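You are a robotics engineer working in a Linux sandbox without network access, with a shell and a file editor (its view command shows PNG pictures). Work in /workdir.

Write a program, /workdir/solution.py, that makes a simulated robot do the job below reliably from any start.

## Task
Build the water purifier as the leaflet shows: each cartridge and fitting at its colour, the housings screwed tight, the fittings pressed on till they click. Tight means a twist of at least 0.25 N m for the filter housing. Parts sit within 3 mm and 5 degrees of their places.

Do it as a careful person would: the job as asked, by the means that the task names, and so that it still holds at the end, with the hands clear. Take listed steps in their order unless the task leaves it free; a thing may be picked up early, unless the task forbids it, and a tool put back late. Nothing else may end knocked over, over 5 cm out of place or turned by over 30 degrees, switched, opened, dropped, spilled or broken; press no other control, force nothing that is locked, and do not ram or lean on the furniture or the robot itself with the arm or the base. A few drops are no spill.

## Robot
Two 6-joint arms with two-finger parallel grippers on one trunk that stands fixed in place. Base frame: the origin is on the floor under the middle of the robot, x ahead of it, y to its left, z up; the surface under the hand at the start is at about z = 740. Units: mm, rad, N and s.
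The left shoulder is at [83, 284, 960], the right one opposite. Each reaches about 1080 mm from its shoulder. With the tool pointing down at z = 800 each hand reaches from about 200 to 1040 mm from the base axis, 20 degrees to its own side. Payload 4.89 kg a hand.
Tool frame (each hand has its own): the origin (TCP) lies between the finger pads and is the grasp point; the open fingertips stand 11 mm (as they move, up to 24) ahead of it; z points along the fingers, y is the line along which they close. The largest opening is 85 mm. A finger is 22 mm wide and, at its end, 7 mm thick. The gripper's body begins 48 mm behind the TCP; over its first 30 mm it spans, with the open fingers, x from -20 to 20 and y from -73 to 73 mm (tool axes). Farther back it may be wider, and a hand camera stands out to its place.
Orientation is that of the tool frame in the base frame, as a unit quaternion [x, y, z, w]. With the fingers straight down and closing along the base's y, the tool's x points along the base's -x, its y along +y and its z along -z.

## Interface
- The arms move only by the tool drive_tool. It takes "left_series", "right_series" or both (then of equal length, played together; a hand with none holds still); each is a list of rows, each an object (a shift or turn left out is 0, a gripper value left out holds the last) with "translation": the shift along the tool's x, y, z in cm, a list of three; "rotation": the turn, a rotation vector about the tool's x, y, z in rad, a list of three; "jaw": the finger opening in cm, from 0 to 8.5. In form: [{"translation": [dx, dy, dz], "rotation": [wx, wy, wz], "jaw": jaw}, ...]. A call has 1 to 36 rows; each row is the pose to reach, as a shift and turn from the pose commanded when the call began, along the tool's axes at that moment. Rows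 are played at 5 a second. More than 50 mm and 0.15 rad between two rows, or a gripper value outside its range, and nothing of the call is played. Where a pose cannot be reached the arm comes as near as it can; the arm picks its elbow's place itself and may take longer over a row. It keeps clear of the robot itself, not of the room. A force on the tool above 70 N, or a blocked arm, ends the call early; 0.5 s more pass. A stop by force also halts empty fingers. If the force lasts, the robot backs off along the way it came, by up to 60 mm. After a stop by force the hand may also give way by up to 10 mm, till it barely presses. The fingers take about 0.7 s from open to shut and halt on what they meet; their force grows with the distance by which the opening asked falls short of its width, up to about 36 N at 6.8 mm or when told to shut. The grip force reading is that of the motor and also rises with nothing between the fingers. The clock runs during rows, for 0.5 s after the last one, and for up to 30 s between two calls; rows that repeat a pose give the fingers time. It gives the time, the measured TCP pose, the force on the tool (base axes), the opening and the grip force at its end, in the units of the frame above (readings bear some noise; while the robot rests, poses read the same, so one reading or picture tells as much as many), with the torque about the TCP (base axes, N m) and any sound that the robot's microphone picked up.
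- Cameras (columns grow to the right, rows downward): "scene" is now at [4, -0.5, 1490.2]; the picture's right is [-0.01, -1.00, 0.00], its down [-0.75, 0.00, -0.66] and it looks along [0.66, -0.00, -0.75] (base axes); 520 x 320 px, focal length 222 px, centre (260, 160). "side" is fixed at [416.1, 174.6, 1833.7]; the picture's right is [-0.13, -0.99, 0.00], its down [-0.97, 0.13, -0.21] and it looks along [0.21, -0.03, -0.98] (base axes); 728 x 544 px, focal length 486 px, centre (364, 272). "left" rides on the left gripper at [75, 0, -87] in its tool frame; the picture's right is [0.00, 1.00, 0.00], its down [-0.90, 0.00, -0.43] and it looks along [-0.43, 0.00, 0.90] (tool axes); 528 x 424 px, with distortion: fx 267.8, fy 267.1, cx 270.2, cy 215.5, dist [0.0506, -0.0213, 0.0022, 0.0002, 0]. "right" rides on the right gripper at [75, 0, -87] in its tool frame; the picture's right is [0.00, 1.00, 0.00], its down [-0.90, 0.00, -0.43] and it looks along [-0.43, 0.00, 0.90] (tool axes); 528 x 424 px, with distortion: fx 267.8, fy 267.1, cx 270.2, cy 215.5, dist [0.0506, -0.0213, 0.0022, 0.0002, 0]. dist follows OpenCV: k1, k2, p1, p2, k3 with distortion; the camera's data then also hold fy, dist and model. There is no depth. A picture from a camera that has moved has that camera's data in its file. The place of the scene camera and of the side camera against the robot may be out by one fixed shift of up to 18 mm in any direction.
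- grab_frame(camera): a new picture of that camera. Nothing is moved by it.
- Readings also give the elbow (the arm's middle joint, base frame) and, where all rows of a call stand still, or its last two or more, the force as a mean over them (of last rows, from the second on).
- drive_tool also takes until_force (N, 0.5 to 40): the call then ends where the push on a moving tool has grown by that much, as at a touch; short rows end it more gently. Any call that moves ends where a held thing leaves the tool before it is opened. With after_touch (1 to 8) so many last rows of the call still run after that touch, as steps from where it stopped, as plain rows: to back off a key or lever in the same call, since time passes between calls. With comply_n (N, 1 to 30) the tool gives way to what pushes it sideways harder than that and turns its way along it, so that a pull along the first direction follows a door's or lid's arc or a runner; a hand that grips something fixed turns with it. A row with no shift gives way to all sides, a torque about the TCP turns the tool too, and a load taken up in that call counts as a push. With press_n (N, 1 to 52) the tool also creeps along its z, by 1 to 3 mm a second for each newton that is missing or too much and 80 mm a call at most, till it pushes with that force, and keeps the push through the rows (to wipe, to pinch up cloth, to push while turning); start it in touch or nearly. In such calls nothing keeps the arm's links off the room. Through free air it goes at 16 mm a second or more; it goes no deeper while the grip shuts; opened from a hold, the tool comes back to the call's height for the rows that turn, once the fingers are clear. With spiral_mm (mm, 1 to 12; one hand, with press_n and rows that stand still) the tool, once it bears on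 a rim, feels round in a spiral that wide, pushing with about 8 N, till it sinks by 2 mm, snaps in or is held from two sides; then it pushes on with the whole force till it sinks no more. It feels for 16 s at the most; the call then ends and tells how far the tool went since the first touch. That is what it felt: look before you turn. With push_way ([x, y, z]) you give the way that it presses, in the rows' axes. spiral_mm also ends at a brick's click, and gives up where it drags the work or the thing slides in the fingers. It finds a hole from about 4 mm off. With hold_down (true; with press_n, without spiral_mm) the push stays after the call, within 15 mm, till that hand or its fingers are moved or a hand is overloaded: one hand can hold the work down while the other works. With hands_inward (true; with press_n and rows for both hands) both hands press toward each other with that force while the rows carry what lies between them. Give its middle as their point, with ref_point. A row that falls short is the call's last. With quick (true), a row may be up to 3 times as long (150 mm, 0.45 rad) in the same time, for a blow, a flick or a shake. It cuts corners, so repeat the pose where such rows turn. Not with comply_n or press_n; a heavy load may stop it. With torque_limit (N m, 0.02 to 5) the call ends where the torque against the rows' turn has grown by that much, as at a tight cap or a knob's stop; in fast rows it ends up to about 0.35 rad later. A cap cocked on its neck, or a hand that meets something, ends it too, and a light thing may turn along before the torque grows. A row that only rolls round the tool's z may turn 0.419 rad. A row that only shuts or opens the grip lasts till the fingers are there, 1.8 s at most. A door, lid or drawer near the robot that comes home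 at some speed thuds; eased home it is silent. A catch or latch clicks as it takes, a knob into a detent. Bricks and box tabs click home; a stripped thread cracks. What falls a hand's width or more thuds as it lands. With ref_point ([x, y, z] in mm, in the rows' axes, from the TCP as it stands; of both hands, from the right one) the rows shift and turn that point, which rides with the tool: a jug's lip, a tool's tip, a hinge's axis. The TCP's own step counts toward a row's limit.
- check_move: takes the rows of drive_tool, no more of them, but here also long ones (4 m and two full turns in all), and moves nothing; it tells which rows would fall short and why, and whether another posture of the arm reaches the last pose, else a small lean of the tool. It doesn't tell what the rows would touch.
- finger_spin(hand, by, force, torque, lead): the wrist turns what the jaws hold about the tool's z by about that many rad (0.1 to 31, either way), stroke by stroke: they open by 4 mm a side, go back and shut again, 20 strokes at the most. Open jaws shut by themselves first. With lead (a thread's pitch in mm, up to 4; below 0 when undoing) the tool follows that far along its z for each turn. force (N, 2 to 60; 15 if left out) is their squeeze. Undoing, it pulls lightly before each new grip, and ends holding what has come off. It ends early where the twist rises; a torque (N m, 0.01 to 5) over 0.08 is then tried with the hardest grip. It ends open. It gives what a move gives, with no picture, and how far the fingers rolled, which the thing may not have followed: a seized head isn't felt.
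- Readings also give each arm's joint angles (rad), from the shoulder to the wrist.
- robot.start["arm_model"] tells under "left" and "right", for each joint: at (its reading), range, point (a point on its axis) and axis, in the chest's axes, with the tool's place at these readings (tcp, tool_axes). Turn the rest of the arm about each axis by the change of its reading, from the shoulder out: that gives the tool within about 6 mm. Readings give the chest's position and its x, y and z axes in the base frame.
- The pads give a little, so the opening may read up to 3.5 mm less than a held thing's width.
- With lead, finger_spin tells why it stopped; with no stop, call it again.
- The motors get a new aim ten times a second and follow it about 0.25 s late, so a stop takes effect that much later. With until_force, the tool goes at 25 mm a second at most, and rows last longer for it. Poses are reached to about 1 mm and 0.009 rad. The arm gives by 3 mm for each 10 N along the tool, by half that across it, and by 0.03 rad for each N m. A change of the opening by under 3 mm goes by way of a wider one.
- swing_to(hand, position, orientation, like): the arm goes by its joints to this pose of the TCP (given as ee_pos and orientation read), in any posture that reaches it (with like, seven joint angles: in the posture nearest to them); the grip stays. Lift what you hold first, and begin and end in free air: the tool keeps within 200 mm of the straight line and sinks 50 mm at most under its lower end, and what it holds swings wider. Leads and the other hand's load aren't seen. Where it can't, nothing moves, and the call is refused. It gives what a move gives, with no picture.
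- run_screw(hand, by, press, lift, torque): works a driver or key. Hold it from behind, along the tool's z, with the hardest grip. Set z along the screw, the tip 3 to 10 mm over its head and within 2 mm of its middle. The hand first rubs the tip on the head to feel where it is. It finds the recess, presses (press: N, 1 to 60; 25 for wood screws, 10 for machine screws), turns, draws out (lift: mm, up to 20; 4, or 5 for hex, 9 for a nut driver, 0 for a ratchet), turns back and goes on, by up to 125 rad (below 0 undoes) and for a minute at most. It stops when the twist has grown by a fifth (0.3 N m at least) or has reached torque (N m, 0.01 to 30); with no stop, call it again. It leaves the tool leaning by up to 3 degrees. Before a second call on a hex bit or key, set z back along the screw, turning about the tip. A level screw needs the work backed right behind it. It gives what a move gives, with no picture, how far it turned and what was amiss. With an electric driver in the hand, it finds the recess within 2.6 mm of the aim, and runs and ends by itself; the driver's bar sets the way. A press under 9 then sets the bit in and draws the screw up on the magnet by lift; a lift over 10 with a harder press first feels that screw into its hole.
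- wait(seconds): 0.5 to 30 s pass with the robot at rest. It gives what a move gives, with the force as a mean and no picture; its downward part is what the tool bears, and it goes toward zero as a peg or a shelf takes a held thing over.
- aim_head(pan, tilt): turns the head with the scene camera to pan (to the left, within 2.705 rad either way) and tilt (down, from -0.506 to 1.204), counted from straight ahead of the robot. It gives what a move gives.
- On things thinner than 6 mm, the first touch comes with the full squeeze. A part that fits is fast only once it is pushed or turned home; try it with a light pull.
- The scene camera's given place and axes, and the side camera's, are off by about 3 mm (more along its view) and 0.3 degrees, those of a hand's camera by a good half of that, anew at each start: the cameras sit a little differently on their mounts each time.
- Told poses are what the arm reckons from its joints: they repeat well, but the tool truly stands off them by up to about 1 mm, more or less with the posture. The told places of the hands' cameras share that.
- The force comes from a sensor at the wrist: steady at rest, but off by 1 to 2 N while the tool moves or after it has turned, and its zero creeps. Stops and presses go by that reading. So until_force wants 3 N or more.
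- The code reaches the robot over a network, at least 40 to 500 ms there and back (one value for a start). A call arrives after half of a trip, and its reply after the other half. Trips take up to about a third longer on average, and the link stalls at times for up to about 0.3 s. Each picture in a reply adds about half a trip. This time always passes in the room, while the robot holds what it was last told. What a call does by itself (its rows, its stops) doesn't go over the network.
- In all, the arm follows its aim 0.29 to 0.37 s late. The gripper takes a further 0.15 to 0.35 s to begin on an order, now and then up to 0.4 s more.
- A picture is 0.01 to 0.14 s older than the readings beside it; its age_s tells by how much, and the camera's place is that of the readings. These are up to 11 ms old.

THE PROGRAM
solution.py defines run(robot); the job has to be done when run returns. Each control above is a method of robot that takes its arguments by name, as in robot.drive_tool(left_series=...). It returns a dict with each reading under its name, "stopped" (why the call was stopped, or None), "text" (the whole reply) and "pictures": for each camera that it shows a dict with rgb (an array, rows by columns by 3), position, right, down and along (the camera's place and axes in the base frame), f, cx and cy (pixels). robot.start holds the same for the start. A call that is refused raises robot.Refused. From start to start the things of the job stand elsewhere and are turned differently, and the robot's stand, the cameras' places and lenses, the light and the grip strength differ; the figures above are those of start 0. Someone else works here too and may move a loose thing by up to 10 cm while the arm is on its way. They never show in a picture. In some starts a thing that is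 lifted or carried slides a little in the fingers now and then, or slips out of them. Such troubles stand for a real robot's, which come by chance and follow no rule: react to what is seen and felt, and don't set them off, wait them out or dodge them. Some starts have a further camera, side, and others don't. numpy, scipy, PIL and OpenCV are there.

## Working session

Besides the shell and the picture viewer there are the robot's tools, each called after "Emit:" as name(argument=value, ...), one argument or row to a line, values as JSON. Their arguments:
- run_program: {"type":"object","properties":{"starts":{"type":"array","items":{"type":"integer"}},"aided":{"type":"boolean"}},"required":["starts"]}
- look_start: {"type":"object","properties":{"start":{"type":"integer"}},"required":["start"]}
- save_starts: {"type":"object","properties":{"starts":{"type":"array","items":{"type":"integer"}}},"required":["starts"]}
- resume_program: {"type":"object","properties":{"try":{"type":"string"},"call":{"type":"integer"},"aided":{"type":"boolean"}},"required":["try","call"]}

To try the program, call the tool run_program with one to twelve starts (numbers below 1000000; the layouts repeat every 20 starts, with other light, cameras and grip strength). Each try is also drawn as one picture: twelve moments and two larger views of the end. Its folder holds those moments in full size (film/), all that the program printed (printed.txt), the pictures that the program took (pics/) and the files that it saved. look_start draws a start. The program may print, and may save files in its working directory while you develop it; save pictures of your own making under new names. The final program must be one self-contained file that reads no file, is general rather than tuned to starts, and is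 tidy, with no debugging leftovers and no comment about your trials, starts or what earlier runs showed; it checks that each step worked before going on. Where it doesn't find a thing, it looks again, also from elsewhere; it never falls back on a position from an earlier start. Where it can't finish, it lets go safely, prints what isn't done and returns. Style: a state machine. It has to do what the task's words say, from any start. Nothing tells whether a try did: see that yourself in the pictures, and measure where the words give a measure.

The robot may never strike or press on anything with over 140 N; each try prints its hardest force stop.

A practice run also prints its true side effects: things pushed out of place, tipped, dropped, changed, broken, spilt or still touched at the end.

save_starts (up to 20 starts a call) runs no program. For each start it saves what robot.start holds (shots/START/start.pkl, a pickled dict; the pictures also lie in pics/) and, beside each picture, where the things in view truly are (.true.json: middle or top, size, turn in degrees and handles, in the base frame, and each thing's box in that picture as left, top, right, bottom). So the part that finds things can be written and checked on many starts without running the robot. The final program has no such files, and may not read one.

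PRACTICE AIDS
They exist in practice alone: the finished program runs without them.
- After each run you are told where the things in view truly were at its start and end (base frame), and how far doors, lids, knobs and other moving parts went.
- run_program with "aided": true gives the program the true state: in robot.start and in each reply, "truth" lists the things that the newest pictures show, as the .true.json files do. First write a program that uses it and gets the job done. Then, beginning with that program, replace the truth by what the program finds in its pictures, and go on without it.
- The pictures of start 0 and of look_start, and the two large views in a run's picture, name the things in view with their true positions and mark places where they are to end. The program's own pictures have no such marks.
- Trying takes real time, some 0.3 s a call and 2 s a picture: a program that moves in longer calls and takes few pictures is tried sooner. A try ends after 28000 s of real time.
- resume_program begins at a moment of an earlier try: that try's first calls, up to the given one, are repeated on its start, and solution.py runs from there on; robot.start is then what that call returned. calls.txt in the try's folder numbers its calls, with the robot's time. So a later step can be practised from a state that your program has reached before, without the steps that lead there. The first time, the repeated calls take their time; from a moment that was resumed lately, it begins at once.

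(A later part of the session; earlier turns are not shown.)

```bash
cd /workdir && cat src/35_find.py src/40_hand.py
```

```text
# ------------------------------------------------------------------ finding things

WORK_AREA = ((260, -850), (1150, 850))
PRESENT = 0.35


class Search:
    """Lays views over each other, level by level, on a grid over a stretch of the table."""

    def __init__(self, views, low, high, cell, known=()):
        self.views, self.low, self.cell = views, np.array(low, float), cell
        self.size = tuple(np.ceil((np.array(high) - low) / cell).astype(int))
        self.points = np.dstack([*(self.low[:, None, None] + cell * np.indices(self.size)), np.zeros(self.size)])
        self.open = [view.free.astype(np.float32) for view in views]
        self.colours, self.levels = {}, {}
        for thing in known:
            self.leave_out(thing)

    def leave_out(self, thing):
        for view, unexplained in zip(self.views, self.open):
            unexplained[grown(view.cover(thing.pieces()), 2) > 0] = 0
        self.levels.clear()

    def level(self, colour, z):
        """For each cell at height z, how much the views agree that it has the colour."""
        z = 3 * round(z / 3)
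        if colour not in self.colours:
            self.colours[colour] = [colour(view).astype(np.float32) for view in self.views]
        if (colour, z) not in self.levels:
            cells = np.array([[0, self.cell, self.low[0]], [self.cell, 0, self.low[1]], [0, 0, z], [0, 0, 1]])
            sums = sum(cv2.warpPerspective(cv2.merge([likeness * unexplained, unexplained]), view.matrix @ cells,
                                           self.size[::-1], flags=cv2.INTER_LINEAR | cv2.WARP_INVERSE_MAP)
                       for view, likeness, unexplained in zip(self.views, self.colours[colour], self.open))
            self.levels[colour, z] = sums[..., 0] / (sums[..., 1] + 0.3)
        return self.levels[colour, z]

    def scores(self, kind, pose):
        """How well the kind's spots suit the views when the pose is shifted to each cell."""
        total = np.zeros(self.size, np.float32)
        for colour, points, weight in kind.spots:
            for point in apply(pose, points):
                steps = np.round(point[:2] / self.cell).astype(int)
                here, there = ([slice(max(0, k), max(0, n + min(0, k))) for k, n in zip(way * steps, self.size)]
                               for way in (-1, 1))
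                total[tuple(here)] += np.float32(weight / len(points)) * self.level(colour, point[2])[tuple(there)]
        return total

    def guesses(self, kind, rest, count, allowed=True):
        """The best allowed cells and headings for a thing that rests in this way, with their scores."""
        spread = max(np.linalg.norm(apply(rest, points)[:, :2], axis=1).max() for _, points, _ in kind.spots)
        step = min(30, 100 * self.cell / spread) if has_heading(kind, rest) else 360
        poses = [turn(deg(angle) * Z) @ rest for angle in np.arange(-kind.sweep, kind.sweep, step)]
        best, which = np.full(self.size, -1, np.float32), np.zeros(self.size, int)
        for k, pose in enumerate(poses):
            scores = self.scores(kind, pose)
            which[scores > best] = k
            best = np.maximum(best, scores)
        best *= allowed
        for _ in range(count):
            cell = np.unravel_index(best.argmax(), self.size)
            yield best[cell], shift(self.points[cell]) @ poses[which[cell]]
            cv2.circle(best, (int(cell[1]), int(cell[0])), int(max(spread, 20) / self.cell), -1, -1)


def has_heading(kind, pose):
    return not kind.round or bool(abs(pose[2, 2]) < 0.95)


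def variants(kind, pose):
    """A guessed pose, and the turns of it that colour alone cannot tell from it."""
    step = 360
    if has_heading(kind, pose):
        step = 90 if kind.body.extent < 30 else 180 if kind is HOUSING else 360
    middle = apply(pose, kind.body.middle)
    return [shift(middle) @ turn(deg(angle) * Z) @ shift(-middle) @ pose for angle in range(0, 360, step)]


def measure(kind, pose, views, others, reaches=(5, 3, 2)):
    """Fits a resting thing to the nearest views that show it."""
    if kind in KIT:
        views = [view for view in views if view.shows(apply(pose, kind.body.points[::7])).mean() > 0.4]
        views = sorted(views, key=lambda view: np.linalg.norm(view.eye - pose[:3, 3]))[:4]
    if not views:
        return pose, 0.0
    return fit(kind.body, pose, views, freedom([X, Y], [Z] * has_heading(kind, pose)), reaches, others)


def all_ways(kind, pose):
    return freedom([X, Y, Z], pose[:3, :3].T[:2 if kind.round else 3])


def freer(body, pose, quality, views, ways, others):
    """Tries a fit with more freedom, and keeps it only where it is clearly better."""
    other_pose, other_quality = fit(body, pose, views, ways, (9, 6, 4, 2.5, 2), others)
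    return (other_pose, other_quality) if other_quality > quality + 0.15 else (pose, quality)


def with_heading(kind, pose, views):
    """A standing gauge's heading shows only in its red needle, which rests at -135 degrees."""
    views = [view for view in views if view.shows(apply(pose, hoops(12, kind.body.height))).all()]
    if kind is not GAUGE or pose[2, 2] < 0.95 or not views:
        return pose
    view = min(views, key=lambda view: np.linalg.norm(view.eye - pose[:3, 3]))
    centred = fit(kind.body, pose, [view], freedom([X, Y]), (3, 2))[0]
    dial = apply(centred, [hoops(radius, kind.body.height, count=360) for radius in range(4, 12)])
    redness = view.sample(view.rgb, view.project(dial)).mean(0) @ (1, -1, -1)
    needle = sum(np.roll(redness, k) for k in range(-6, 7)).argmax()
    return pose @ turn(deg(needle + 135) * Z)


class Scene:
    """What stands where on the table."""

    def __init__(self):
        self.level = 740.0
        self.table = None
        self.things = []

    def all(self, kind):
        return [thing for thing in self.things if thing.kind is kind]

    def loose(self, kind):
        return [thing for thing in self.all(kind) if not thing.mounted]

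    def besides(self, *things):
        return [thing for thing in self.things if thing not in things]

    def margin(self, points):
        """How far points are inside the table's edges."""
        local = apply(inverse(self.table), points)
        return np.minimum(local[..., 0], TABLE_HALF_WIDTH - abs(local[..., 1]))

    def from_wall(self, points):
        """A wall may stand just beyond the table's left end."""
        return TABLE_HALF_WIDTH + 30 - apply(inverse(self.table), points)[..., 1]

    def on_tray(self, points, inside):
        return np.any([(abs(apply(inverse(tray.pose), points)[..., :2]) < TRAY_HALF - inside).all(-1)
                       for tray in self.all(TRAY)], axis=0)

    def floor(self, points):
        return self.level + TRAY_FLOOR * self.on_tray(points, 3)

    def settled(self, kind, pose):
        """The pose, lowered or raised till the part rests on the table or on a tray."""
        floor = self.floor(apply(pose, kind.body.middle))
        return shift(0, 0, floor - apply(pose, kind.body.points)[:, 2].min()) @ pose

    def furniture(self, kind, search):
        """The pose of a large thing, or None."""
        fits = [measure(kind, pose, search.views, self.things, (8, 4, 2))
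                for score, pose in search.guesses(kind, shift(0, 0, self.level), 2) if score > 0.3]
        pose, quality = max(fits, key=lambda entry: entry[1], default=(None, 0))
        return pose if quality > 0.3 else None

    def furnish(self, search):
        """Finds the table, the base, the leaflet and the trays; tells whether all were found."""
        self.things.clear()
        self.table = self.furniture(TABLE, search)
        for kind in (BASE, LEAFLET, TRAY, TRAY):
            pose = self.furniture(kind, search)
            if pose is not None:
                self.things.append(Thing(kind, pose))
                search.leave_out(self.things[-1])
        return self.table is not None and len(self.things) == 4

    def stock(self, views):
        """Finds all loose parts afresh."""
        self.things = [thing for thing in self.things if thing.mounted or thing.kind not in KIT]
        search = Search(views, *WORK_AREA, 3, [thing for thing in self.things if thing.kind is not TRAY])
        for kind, count in KIT.items():
            for _ in range(count - len(self.all(kind))):
                self.discover(kind, search)

    def readings(self, kind, search, rests):
        """The poses that a part may have by the search's views, each with its merit and its quality."""
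        guesses = []
        for rest, raised in rests:
            propped = raised or kind is SPOUT and rest[2, 2] > 0.95
            allowed = self.on_tray(search.points, 25) if propped else self.margin(search.points) > 0
            start = shift(0, 0, self.level + max(raised, 2)) @ rest
            for score, pose in search.guesses(kind, start, 8 if kind is SPOUT else 3, allowed):
                guesses.append((score, pose if raised else self.settled(kind, pose)))
        enough = 0.6 * max([0.4] + [score for score, _ in guesses])
        for score, pose in guesses:
            for start in variants(kind, pose) if score >= enough else ():
                fitted, quality = measure(kind, start, search.views, self.things)
                yield quality + 0.5 * score + 0.1 * (pose[2, 2] > 0.95), quality, fitted

    def discover(self, kind, search, report=None):
        """Adds the part of this kind that the search shows best, if it shows one."""
        for tray in self.all(TRAY) if kind is SPOUT else ():
            search.leave_out(tray)
        standing, *tipped = [(rest, 0) for rest in kind.resting()]
        found = list(self.readings(kind, search, [standing] + [(np.eye(4), RAIL_TOP)] * (kind is RING)))
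        if kind.body.extent < 30 or all(quality < 0.5 for _, quality, _ in found):
            found += self.readings(kind, search, tipped)
        if report is not None:
            report.extend(sorted(found, key=lambda entry: -entry[0]))
        _, quality, pose = max(found, key=lambda entry: entry[0], default=(0, 0, None))
        if quality < PRESENT:
            return None
        self.things.append(Thing(kind, with_heading(kind, pose, search.views)))
        search.leave_out(self.things[-1])
        return self.things[-1]

    def confirm(self, thing, views):
        """Measures a loose part anew; tells whether it is still there."""
        kind, others = thing.kind, self.besides(thing)
        pose, quality = measure(kind, thing.pose, views, others, (9, 6, 3, 2))
        if len(views) > 1:
            pose, quality = freer(kind.body, pose, quality, views, all_ways(kind, pose), others)
        if quality > PRESENT:
            thing.pose = with_heading(kind, pose, views)
        return quality > PRESENT

    def seek(self, kind, views, around, reach):
        known = [thing for thing in self.things if thing.kind is not TRAY]
        return self.discover(kind, Search(views, around[:2] - reach, around[:2] + reach, 3, known))

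    def review(self, view, target):
        """Follows up the loose parts near the target that the view shows plainly."""
        for thing in self.besides(target):
            if thing.kind in KIT and not thing.mounted and apart(thing.pose, target.pose) < 220:
                points = apply(thing.pose, thing.kind.body.points[::5])
                plain = (view.shows(points) & ~hidden_by(self.besides(thing), points, view.eye)).mean() > 0.85
                if plain and measure(thing.kind, thing.pose, [view], self.besides(thing))[1] < 0.25:
                    self.things.remove(thing)
                    if not self.seek(thing.kind, [view], thing.middle, 130):
                        self.things.append(thing)

    @property
    def base(self):
        return self.all(BASE)[0]

    def move_base(self, pose):
        move = pose @ inverse(self.base.pose)
        for thing in self.things:
            if thing.mounted or thing.kind is BASE:
                thing.pose = move @ thing.pose

    def confirm_base(self, views):
        """Measures the base anew, with all that is mounted on it; tells whether it is still there."""
        pose, quality = measure(BASE, self.base.pose, views, self.besides(self.base), (9, 5, 3, 2))
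        if quality > PRESENT:
            self.move_base(pose)
        return quality > PRESENT


# ------------------------------------------------------------------ moving a hand

HOMES = {"left": (430, 330, 1100), "right": (450, -450, 1100)}
MOST_ROWS = 36
STEP, TWIST, FAST_ROLL = 46.0, 0.14, 0.38


class Trouble(Exception):
    """Something did not go as planned."""


class Hand:
    """One arm with its gripper and its camera."""

    def __init__(self, robot, name):
        self.robot, self.name, self.reply = robot, name, robot.start
        self.arm = Arm(np.add(robot.start["chest position"], robot.start["arm_model"][name]["point"][0]))
        self.home = placed(FINGERS_DOWN, HOMES[name])
        self.mount, self.white = CAMERA_MOUNT, None

    def reading(self, key):
        return np.array(self.reply[f"{self.name}_{key}"])

    @property
    def tool(self):
        return placed(turn(Rotation.from_quat(self.reading("orientation")).as_rotvec()), self.reading("ee_pos"))

    @property
    def opening(self):
        return float(self.reading("width").clip(0, WIDEST))

    @property
    def parked(self):
        return apart(self.tool, self.home) < 10

    def distance_when_parked(self, points):
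        """The distance of points from an upright post that holds the parked hand and its wrist."""
        offsets = points - self.home[:3, 3] - (-30, 0, 90)
        return np.sqrt(offsets[..., 0] ** 2 + offsets[..., 1] ** 2 + np.minimum(offsets[..., 2], 0) ** 2) - 130

    def heard(self, *sounds):
        lines = [line for line in self.reply["text"].splitlines() if line.startswith("heard")]
        return any(sound in line for line in lines for sound in sounds)

    def look(self):
        picture = self.robot.grab_frame(camera=self.name)["pictures"][self.name]
        view = View(picture, self.tool, self.opening, self.mount)
        if self.white is not None:
            view.balance(self.white)
        return view

    def rows(self, tools):
        moves = inverse(self.tool) @ np.array(tools)
        return [{"translation": (move[:3, 3] / 10).tolist(), "rotation": rotvec_of(move).tolist()} for move in moves]

    def play(self, rows, **options):
        """Plays the rows of one call; tells whether it was stopped."""
        self.reply = self.robot.drive_tool(**{f"{self.name}_series": rows}, **options)
        return bool(self.reply["stopped"])

    def follow(self, tools, **options):
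        """Goes through any number of poses, turning by under half a turn a call; tells whether it was stopped."""
        while tools:
            rows = self.rows(tools[:MOST_ROWS])
            rows = list(itertools.takewhile(lambda row: np.linalg.norm(row["rotation"]) < 2.95, rows))
            if self.play(rows, **options):
                return True
            tools = tools[len(rows):]
        return False

    def travel(self, corners, step=STEP):
        """Goes from corner to corner through free air, pausing for a row at each."""
        tools = []
        for start, end in zip([self.tool, *corners], corners):
            tools += self.arm.line(start, end, step, TWIST) + [end]
        if self.follow(tools):
            raise Trouble(self.reply["stopped"])
        if apart(self.tool, corners[-1]) > 4 or np.linalg.norm(rotvec_of(inverse(self.tool) @ corners[-1])) > 0.05:
            raise Trouble("the arm fell short of its aim")

    def feel(self, start, end, force):
        """Goes slowly from the start to the end, or till it touches; tells whether it touched."""
        tools = self.arm.line(start, end, max(2.5, apart(start, end) / 30), TWIST)
        return self.follow(self.arm.line(self.tool, start, 4, TWIST / 2) + tools, until_force=force)

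    def press(self, force, **options):
        """Pushes straight down on the spot."""
        self.play([{"translation": [0, 0, 0]}] * 6, press_n=force, push_way=(-self.tool[2, :3]).tolist(), **options)

    def grip(self, opening):
        if abs(opening - self.opening) > 2:
            self.play([{"jaw": float(np.clip(opening, 0, WIDEST)) / 10}])

    def twist(self, angle, step=FAST_ROLL, lead=0.0, **options):
        """Turns the tool about its z, along a thread of the given lead; tells whether it was stopped."""
        angles = np.linspace(0, angle, int(abs(angle) / step) + 2)[1:MOST_ROWS + 1].tolist()
        rows = [{"translation": [0, 0, lead * a / (2 * np.pi) / 10], "rotation": [0, 0, a]} for a in angles]
        return self.play(rows, **options)


def travel_together(hands, goals):
    """Brings both hands straight to poses with the fingers down."""
    lines = [hand.arm.line(hand.tool, goal, STEP, TWIST) for hand, goal in zip(hands, goals)]
    count = max(map(len, lines)) + 1
    series = {f"{hand.name}_series": hand.rows(line + line[-1:] * (count - len(line)))
              for hand, line in zip(hands, lines)}
    reply = hands[0].robot.drive_tool(**series)
    for hand in hands:
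        hand.reply = reply
```

```bash
cd /workdir && cat src/50_plan.py
```

```text
# ------------------------------------------------------------------ planning

ROOMY = 12.0
TIGHT = 2.0
LIFT = 35.0
PLAY = 12.0


@dataclass(eq=False)
class Hold:
    """A way to hold a part: the tool's pose in the part's frame, and how far it backs off to be clear."""
    width: float
    pose: np.ndarray
    back: float
    cost: float
    family: int

    @property
    def opening(self):
        return self.width + PLAY

    def backed(self, tool, share=1.0):
        return tool @ shift(0, 0, -share * self.back)


@functools.lru_cache(None)
def holds_of(kind):
    """All holds in which the hand clears the part itself.  Those of one family suit the same seat."""
    holds = []
    tilts = {way * tilt for way in (-1, 1) for tilt in (0, 10, 20, 30, 45, 60, 90, 120, 135, 150, 180)}
    for family, (grip, tilt) in enumerate(itertools.product(kind.grips, sorted(tilts))):
        tip = tip_ahead(grip.width)
        for angle in grip.headings:
            pose = (shift(grip.point) @ turn(deg(angle) * Z) @ turn(deg(tilt) * Y) @ FINGERS_DOWN
                    @ shift(0, 0, grip.beyond - tip))
            back = tip - apply(inverse(pose), kind.body.points)[:, 2].min() + 22
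            hold = Hold(grip.width, pose, back, grip.cost, 360 * family + angle * kind.keyed)
            balls = carried(np.array([hold.backed(pose, share) for share in np.linspace(0, 1, 8)]),
                            hand_balls(hold.opening))
            if (kind.body.distance(balls[..., :3]) - balls[..., 3]).min() > 4:
                holds.append(hold)
    return holds


@dataclass
class Plan:
    """A hand takes a thing by a hold and brings it to a goal, which is its seat or a free spot."""
    cost: float
    hand: "Hand"
    thing: Thing
    hold: Hold
    goal: np.ndarray
    mounts: bool = True

    @property
    def grasp(self):
        return self.thing.pose @ self.hold.pose


def cheapest(plans):
    return min((plan for plan in plans if plan and np.isfinite(plan.cost)), key=lambda plan: plan.cost, default=None)


class Planner:
    """Chooses holds, spots and ways that keep a hand clear of the scene and of the other hand."""

    def __init__(self, scene, hands):
        self.scene, self.hands = scene, hands

    def room(self, hand, tools, of_hand, skip, enough):
        """How far the hand stays from everything at each pose, counted up to `enough`."""
        balls = hand.arm.balls(tools, of_hand)
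        points, radii = balls[..., :3], balls[..., 3]
        low, high = points.reshape(-1, 3).min(0), points.reshape(-1, 3).max(0)
        gaps = np.minimum(radii + enough, self.scene.from_wall(points))
        for thing in self.scene.besides(skip):
            if np.linalg.norm(thing.middle - thing.middle.clip(low, high)) < thing.kind.body.extent + 60 + enough:
                level = points[..., 2] - radii - enough < thing.top
                gaps[level] = thing.distance(points[level], gaps[level])
        for other in self.hands:
            if other is not hand:
                gaps = np.minimum(gaps, other.distance_when_parked(points))
        grounded = points[..., 2] - 1.15 * radii - self.scene.level < TRAY_FLOOR
        grounded[grounded] = (points[..., 2] - 1.15 * radii)[grounded] < self.scene.floor(points[grounded])
        return np.where(grounded, 0, gaps - radii).min(-1)

    def costs(self, thing, pose, rise):
        """What it costs each hand, by each hold, to take or leave the thing at a pose and to raise it there."""
        holds = holds_of(thing.kind)
        tools = pose @ np.array([hold.pose for hold in holds])
        lean = np.degrees(np.arccos(np.clip(-tools[:, 2, 2], -1, 1)))
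        moves = [-share * np.array([[hold.back] for hold in holds]) * tools[:, :3, 2] for share in (0, 0.3, 0.6, 1)]
        sweeps = np.repeat(tools[:, None], 6, 1)
        sweeps[..., :3, 3] += np.stack(np.broadcast_arrays(*moves, rise / 2 * Z, rise * Z), 1)
        costs = np.array([hand.arm.strain(sweeps).max(1) for hand in self.hands])
        costs += lean / 12 + [hold.cost for hold in holds]
        costs[:, (lean > 62) | (abs(tools[:, 2, 1]) > 0.25)] = np.inf
        openings = np.array([hold.opening for hold in holds])
        for (k, hand), opening in itertools.product(enumerate(self.hands), set(openings)):
            fair = np.isfinite(costs[k]) & (openings == opening)
            if fair.any():
                room = self.room(hand, sweeps[fair], hand_balls(opening), thing, ROOMY).min(1)
                costs[k, fair] += np.where(room > TIGHT, 4 * ramp(room, ROOMY, TIGHT) ** 2, np.inf)
        return costs

    def pairing(self, thing, taking, goal, leaving):
        """The best plan by the costs of taking the thing and of leaving it at the goal."""
        holds = holds_of(thing.kind)
        poses, families = np.array([hold.pose for hold in holds]), np.array([hold.family for hold in holds])
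        alike = np.eye(len(holds)) if has_heading(thing.kind, goal) else families[:, None] == families
        first, second = np.nonzero(alike)
        plans = []
        for k, hand in enumerate(self.hands):
            now, then, last = (hand.arm.roll(tools) for tools in (hand.tool, thing.pose @ poses, goal @ poses))
            costs = taking[k, first] + leaving[k, second] + 0.3 * hand.parked
            costs += 0.15 * (abs(then[first] - now) + abs(last[second] - then[first]))
            hold, seated = holds[first[costs.argmin()]], holds[second[costs.argmin()]]
            plans.append(Plan(costs.min(), hand, thing, hold, goal @ seated.pose @ inverse(hold.pose)))
        return cheapest(plans)

    def free_spots(self, thing, near, count=5):
        """Places on the bare table with room round them, the handiest first."""
        points = np.mgrid[400:900:12, -500:500:12, self.scene.level:self.scene.level + 1].reshape(3, -1).T
        room = np.minimum(self.scene.margin(points) - 15, 90) * ~self.scene.on_tray(points, 0)
        for other in self.scene.besides(thing):
            room = other.distance(points + 10 * Z, room)
        costs = np.linalg.norm(points - near, axis=1) - 4 * room
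        costs[room < thing.kind.body.half[:2].max() + 12] = np.inf
        while count and np.isfinite(costs.min()):
            spot, count = points[costs.argmin()], count - 1
            costs[np.linalg.norm(points - spot, axis=1) < 90] = np.inf
            yield spot

    def stopovers(self, thing, taking, near, rests):
        """Plans that leave the thing at a free spot, resting in one of the given ways."""
        for spot, rest in itertools.product(self.free_spots(thing, near), rests):
            for angle in range(0, 360, 45 if thing.kind.keyed or has_heading(thing.kind, rest) else 360):
                goal = shift(spot) @ turn(deg(angle) * Z) @ rest
                points = apply(goal, thing.kind.body.points)
                if min(other.distance(points, 10).min() for other in self.scene.besides(thing)) > 8:
                    plan = self.pairing(thing, taking, goal, self.costs(thing, goal, LIFT))
                    if plan:
                        yield replace(plan, mounts=False)

    def mounting(self, things, seat, hover):
        """The best next move that brings one of the things to the seat, or nearer to it."""
        leaving = self.costs(things[0], seat, hover)
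        takings = {thing: self.costs(thing, thing.pose, LIFT) for thing in things}

        def direct(thing, taking):
            heading_unknown = thing.kind.keyed and thing.kind.round and not thing.upright
            return None if heading_unknown else self.pairing(thing, taking, seat, leaving)

        def detours(thing):
            standing, *tipped = thing.kind.resting()
            rests = [rest for rest in tipped if rest[2, 2] > -0.5] if thing.pose[2, 2] < -0.5 else [standing]
            for plan in self.stopovers(thing, takings[thing], (thing.middle + seat[:3, 3]) / 2, rests):
                taking = self.costs(thing, plan.goal, LIFT)
                onward = self.pairing(replace(thing, pose=plan.goal), taking, seat, leaving)
                regrasp = np.inf if rests[0] is standing else taking.min() + 10
                yield replace(plan, cost=plan.cost + (onward.cost if onward else regrasp) + 4)

        best = cheapest(direct(thing, takings[thing]) for thing in things)
        if best and best.cost < 9:
            return best
        free = [thing for thing in things if np.isfinite(takings[thing].min())]
        return cheapest([best, *itertools.chain(*map(detours, free))]) or self.clearing(things)

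    def clearing(self, things):
        """A plan that takes away the nearest loose part that stands in the way of one of the things."""
        def gap(other):
            return min(other.distance(thing.middle[None], 100)[0] for thing in things if thing is not other)

        neighbours = [other for other in self.scene.besides(*things) if other.kind in KIT and not other.mounted]
        for other in sorted((other for other in neighbours if gap(other) < 90), key=gap):
            taking = self.costs(other, other.pose, LIFT)
            plan = cheapest(self.stopovers(other, taking, other.middle, [np.eye(4)] * (other.kind is not SPOUT)))
            if plan:
                return plan
        return None

    def spin(self, hand, tool, hold, thing):
        """The longest range of the last joint through which the hand can turn on the spot."""
        rolls = np.linspace(-2.9, 2.9, 59)
        tools = hand.arm.rolled(tool[:3, 3], tool[:3, 2], rolls)
        room = self.room(hand, tools, hand_balls(hold.opening), thing, ROOMY)
        clear = np.isfinite(hand.arm.strain(tools)) & (room > TIGHT)
        runs = [[roll for roll, _ in run] for free, run in itertools.groupby(zip(rolls, clear), lambda e: e[1]) if free]
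        longest = max(runs, key=len, default=[0])
        return longest[0], longest[-1]

    def screwing(self, thing):
        """A plan that takes a housing from straight above."""
        plans = []
        for hand, hold in itertools.product(self.hands, holds_of(thing.kind)):
            tools = np.array([hold.backed(thing.pose @ hold.pose, share) for share in (0, 0.7)])
            if hold.pose[2, 2] < -0.999 and hand.arm.roll(tools[0]) > 0:
                room = self.room(hand, tools, hand_balls(hold.opening), thing, ROOMY).min()
                cost = hand.arm.strain(tools).max() + 0.5 * hand.parked - 0.1 * hand.arm.roll(tools[0])
                plans.append(Plan(cost if room > TIGHT else np.inf, hand, thing, hold, thing.pose))
        return cheapest(plans)

    def route(self, hand, goal, of_hand, skip):
        """The corners of the shortest clear way to the goal: straight, or up, across and down again."""
        start, best, least = hand.tool, None, np.inf
        for level in np.arange(min(start[2, 3], goal[2, 3]), 1200, 30):
            raised = [hand.arm.within_reach(shift(0, 0, level - end[2, 3]) @ end)
                      for end in (start, goal) if level > end[2, 3] + 5]
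            corners = [start, *raised, goal]
            tools = np.array(sum((hand.arm.line(a, b, 10, 0.07) for a, b in zip(corners, corners[1:])), [start]))
            if len(tools) > least:
                break
            room = self.room(hand, tools, of_hand, skip, 25)
            passable = room.min() > min(TIGHT, room[0] - 1, room[-1] - 1)
            cost = len(tools) + (((25 - room) / 5) ** 2).sum() + 30 * np.isinf(hand.arm.strain(tools[2:-1])).sum()
            if passable and cost < least:
                best, least = corners[1:], cost
        return best
```

```bash
cd /workdir && cat src/70_job.py
```

```text
# ------------------------------------------------------------------ the job

SURVEY_LEVEL = 1100.0
STATIONS = (((450, 380), (720, -160)), ((740, 380), (450, -150)), ((720, 140), (450, -450)), ((450, 110), (740, -450)))
THREAD_RISE, THREAD_LEAD = 8.3, 2.9
SQUEEZE = 10.0
TRIES = 12


@dataclass(eq=False)
class Step:
    """A part, its seat in the base's frame, and how far it slides down over or into what bears it."""
    kind: Kind
    seat: np.ndarray
    entry: float

    @property
    def hover(self):
        return self.entry + 12


def leaflet_steps():
    steps = [Step(RING, shift(x, BOSS_Y, DECK), 14) for x in BOSS_X]
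    steps += [Step(kind, shift(x, BOSS_Y, BOSS_TOP), 15) for kind, x in zip(CARTRIDGES, BOSS_X)]
    steps += [Step(BUNG, shift(x, BOSS_Y, BOSS_TOP + 80), 10) for x in BOSS_X]
    steps += [Step(HOUSING, shift(x, BOSS_Y, DECK + 3 + THREAD_RISE), 101) for x in BOSS_X]
    pegs = dict(zip(FITTINGS, PEG_X))
    return steps + [Step(kind, shift(pegs[kind], PEG_Y, DECK), 14) for kind in (KNOB, GAUGE, SPOUT, ELBOW)]


State = enum.Enum("State", "SURVEY CHOOSE FIND AIM GRASP CARRY ALIGN SET_DOWN INSERT REGRIP SCREW VERIFY RECOVER FINISH")


class Job:
    """The state machine.  Each state is the method of its name and gives the next state."""

    def __init__(self, robot):
        self.robot = robot
        self.hands = [Hand(robot, name) for name in HOMES]
        self.scene = Scene()
        self.planner = Planner(self.scene, self.hands)
        self.steps = leaflet_steps()
        self.hand = self.hands[0]
        self.plan = self.held = self.goal = None
        self.tries = 0

    def run(self):
        state = State.SURVEY
        while state:
            try:
                state = getattr(self, state.name.lower())()
            except (Trouble, self.robot.Refused) as trouble:
                print(f"{state.name.lower()}: {trouble}")
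                state = None if state is State.FINISH else State.RECOVER

    # ---- means

    @property
    def step(self):
        return self.steps[0]

    @property
    def seat(self):
        return self.scene.base.pose @ self.step.seat

    def out_of_tries(self):
        self.tries += 1
        return self.tries > TRIES

    def holding(self):
        return self.held is not None and abs(self.hand.opening - self.plan.hold.width) < 5

    def go(self, goal):
        balls, load = hand_balls(self.hand.opening), None
        if self.held is not None:
            load = self.plan.thing
            balls = np.vstack([balls, np.insert(apply(self.held, load.kind.body.points[::3]), 3, 0, axis=1)])
        corners = self.planner.route(self.hand, goal, balls, load)
        if corners is None:
            raise Trouble("no clear way")
        self.hand.travel(corners)

    def work_with(self, chosen):
        """Parks every hand but the chosen one."""
        for self.hand in sorted(self.hands, key=lambda hand: hand is not self.hand):
            if self.hand is not chosen and not self.hand.parked:
                self.go(self.hand.home)
        self.hand = chosen or self.hand

    def look(self):
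        if self.held is not None:
            self.plan.thing.pose = self.hand.tool @ self.held
        return self.hand.look()

    def look_down_on(self, point):
        """Views of a place on the table from two sides."""
        if self.held is None:
            self.work_with(min(self.hands, key=lambda hand: np.linalg.norm(hand.arm.root - point) + 150 * hand.parked))
        views = []
        for offset in ((10, 70), (-70, -70)):
            x, y = np.clip(point[:2] + offset, (380, -800), (1000, 380))
            self.go(self.hand.arm.within_reach(placed(FINGERS_DOWN, (x, y, 1050))))
            views.append(self.look())
        return views

    def tour(self, offset):
        """Views of the whole table, by hand."""
        views = {hand: [] for hand in self.hands}
        for places in STATIONS:
            travel_together(self.hands, [placed(FINGERS_DOWN, (*place, SURVEY_LEVEL) + offset) for place in places])
            for hand in self.hands:
                views[hand].append(hand.look())
        return views

    def let_go(self):
        """Opens the fingers and draws them back from the part."""
        self.plan.thing.pose, self.held = self.hand.tool @ self.held, None
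        self.hand.grip(self.plan.hold.opening)
        self.hand.travel([self.plan.hold.backed(self.hand.tool)], step=15)

    # ---- states

    def survey(self):
        """Looks over the table, finds the large things, trues the cameras on the base and finds the parts."""
        if self.out_of_tries():
            return State.FINISH
        by_hand = self.tour((self.tries - 1) % 4 * np.array([-25.0, -30, 15]))
        views, scene = sum(by_hand.values(), []), self.scene
        for hand, own in by_hand.items():
            hand.white = table_white(own, scene.level)
            for view in own:
                view.balance(hand.white)
        if not scene.furnish(Search(views, *WORK_AREA, 5)):
            return State.SURVEY
        for hand, own in by_hand.items():
            hand.mount = calibrate(own, scene.base.pose)[0]
        scene.confirm_base(views)
        scene.stock(views)
        self.tries = 0
        return State.CHOOSE

    def choose(self):
        """Plans the next move for the leaflet's first open step."""
        if not self.steps or self.out_of_tries():
            return State.FINISH
        things = self.scene.loose(self.step.kind)
        self.plan = self.planner.mounting(things, self.seat, self.step.hover) if things else None
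        return State.AIM if self.plan else State.FIND

    def find(self):
        """Looks for a part round where it was last, then over the whole table."""
        if self.plan:
            thing = self.plan.thing
            views = self.look_down_on(thing.middle)
            self.scene.things.remove(thing)
            if self.scene.seek(thing.kind, views, thing.middle, 220):
                return State.CHOOSE
        self.work_with(None)
        self.scene.stock(sum(self.tour(self.tries % 4 * np.array([-25.0, -30, 15])).values(), []))
        return State.CHOOSE

    def aim(self):
        """Looks at the part from above and from just before it."""
        plan, thing = self.plan, self.plan.thing
        self.work_with(plan.hand)
        planned, before = thing.pose, plan.hold.backed(plan.grasp)
        above = shift(0, 0, max(self.scene.level + 180 - before[2, 3], 40)) @ before
        self.go(self.hand.arm.within_reach(above))
        self.hand.grip(plan.hold.opening)
        views = [self.look()]
        self.scene.review(views[0], thing)
        if not self.scene.confirm(thing, views):
            return State.FIND
        if apart(thing.pose, planned) > 8:
            return State.CHOOSE
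        self.go(plan.hold.backed(plan.grasp))
        return State.GRASP if self.scene.confirm(thing, views + [self.look()]) else State.FIND

    def grasp(self):
        plan, hand, grasp = self.plan, self.hand, self.plan.grasp
        if hand.feel(plan.hold.backed(grasp), grasp, 6) and apart(hand.tool, grasp) > 2.5:
            raise Trouble("the fingers met something")
        hand.grip(plan.hold.width - SQUEEZE)
        self.held = inverse(plan.hold.pose)
        if not self.holding():
            self.let_go()
            return State.FIND
        hand.travel([shift(0, 0, LIFT) @ hand.tool], step=12)
        self.goal = inverse(self.scene.base.pose) @ plan.goal
        return State.CARRY

    @property
    def target(self):
        """The tool's pose with the held part at its goal."""
        return (self.scene.base.pose @ self.goal if self.plan.mounts else self.plan.goal) @ inverse(self.held)

    def carry(self):
        """Brings the part over its goal, higher than all that is mounted, and checks the base."""
        if not self.plan.mounts:
            return State.ALIGN
        top = max(thing.top for thing in self.scene.things if thing.mounted or thing.kind is BASE)
        rise = max(top + 20 - self.seat[2, 3], self.step.hover)
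        self.go(self.hand.arm.within_reach(shift(0, 0, rise) @ self.target))
        if not self.scene.confirm_base([self.look()]):
            raise Trouble("the base is not where it was")
        return State.ALIGN

    def align(self):
        """Hovers close over the goal; measures the base and how the part sits in the fingers."""
        thing = self.plan.thing
        self.go(shift(0, 0, self.step.hover if self.plan.mounts else 25) @ self.target)
        view = self.look()
        if self.plan.mounts:
            self.scene.confirm_base([view])
        x, y, z = view.tool[:3, :3].T
        pose, quality = fit(thing.kind.body, thing.pose, [view], freedom([x]))
        pose, quality = freer(thing.kind.body, pose, quality, [view], freedom([x, z], [y]), ())
        if quality > PRESENT:
            self.held = inverse(view.tool) @ pose
        return State.INSERT if self.plan.mounts else State.SET_DOWN

    def lower(self):
        """Lowers the part till it bears; gives how far it still is above its goal."""
        target = self.target
        self.hand.feel(shift(0, 0, self.hand.tool[2, 3] - target[2, 3]) @ target, shift(0, 0, -5) @ target, 6)
        return self.hand.tool[2, 3] - target[2, 3]

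    def set_down(self):
        self.lower()
        self.let_go()
        return State.CHOOSE

    def insert(self):
        hand, kind = self.hand, self.step.kind
        short = self.lower()
        clicked = hand.heard("snap", "click")
        if short > 4 and not clicked:
            hand.press(12, spiral_mm=4)
            short, clicked = hand.tool[2, 3] - self.target[2, 3], hand.heard("snap", "click")
        if kind in FITTINGS and not clicked:
            hand.press(20)
            clicked = hand.heard("snap", "click")
        if not (clicked if kind in FITTINGS else short <= 4):
            raise Trouble(f"the {kind.name} did not go home")
        if kind is HOUSING and hand.tool[2, 2] < -0.9995:
            return State.SCREW
        self.let_go()
        return State.REGRIP if kind is HOUSING else State.VERIFY

    def regrip(self):
        """Takes the housing on its thread from straight above, with the hand that can turn it best."""
        thing = self.plan.thing
        thing.pose, thing.mounted = self.seat, True
        self.plan = self.planner.screwing(thing)
        self.work_with(self.plan.hand)
        self.hand.grip(self.plan.hold.opening)
        self.go(self.hand.arm.within_reach(self.plan.hold.backed(self.plan.grasp)))
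        self.scene.confirm_base([self.look()])
        self.hand.feel(self.plan.hold.backed(self.plan.grasp, 0.7), self.plan.grasp, 6)
        self.held = inverse(self.plan.hold.pose)
        return State.SCREW

    def screw(self):
        hand, hold, thing = self.hand, self.plan.hold, self.plan.thing
        low, high = self.planner.spin(hand, hand.tool, hold, thing)
        hand.grip(hold.width - 5)
        for _ in range(8):
            if hand.twist(hand.arm.roll(hand.tool) - low, lead=THREAD_LEAD, torque_limit=0.35):
                break
            hand.grip(hold.opening)
            hand.twist(hand.arm.roll(hand.tool) - high)
            hand.grip(hold.width - 5)
        for _ in range(3):
            hand.twist(0.04)
        self.let_go()
        return State.VERIFY

    def verify(self):
        thing, view = self.plan.thing, self.look()
        thing.pose, thing.mounted = self.seat @ shift(0, 0, -THREAD_RISE * (thing.kind is HOUSING)), True
        self.scene.confirm_base([view])
        pose, quality = fit(thing.kind.body, thing.pose, [view], freedom([Z]), others=self.scene.besides(thing))
        print(f"{thing.kind.name} mounted")
        self.steps.pop(0)
        self.tries = 0
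        return State.CHOOSE

    def recover(self):
        if self.out_of_tries():
            return State.FINISH
        if self.holding():
            self.hand.travel([shift(0, 0, 30) @ self.hand.tool], step=10)
            return State.CARRY
        if self.held is not None:
            self.plan.thing.pose = self.scene.settled(self.plan.thing.kind, self.hand.tool @ self.held)
            self.held = None
        self.hand.travel([self.hand.tool @ shift(0, 0, -40)], step=10)
        return State.FIND

    def finish(self):
        for step in self.steps:
            print(f"not done: {step.kind.name}")
        if self.held is not None:
            self.let_go()
        self.work_with(None)


def run(robot):
    Job(robot).run()
```

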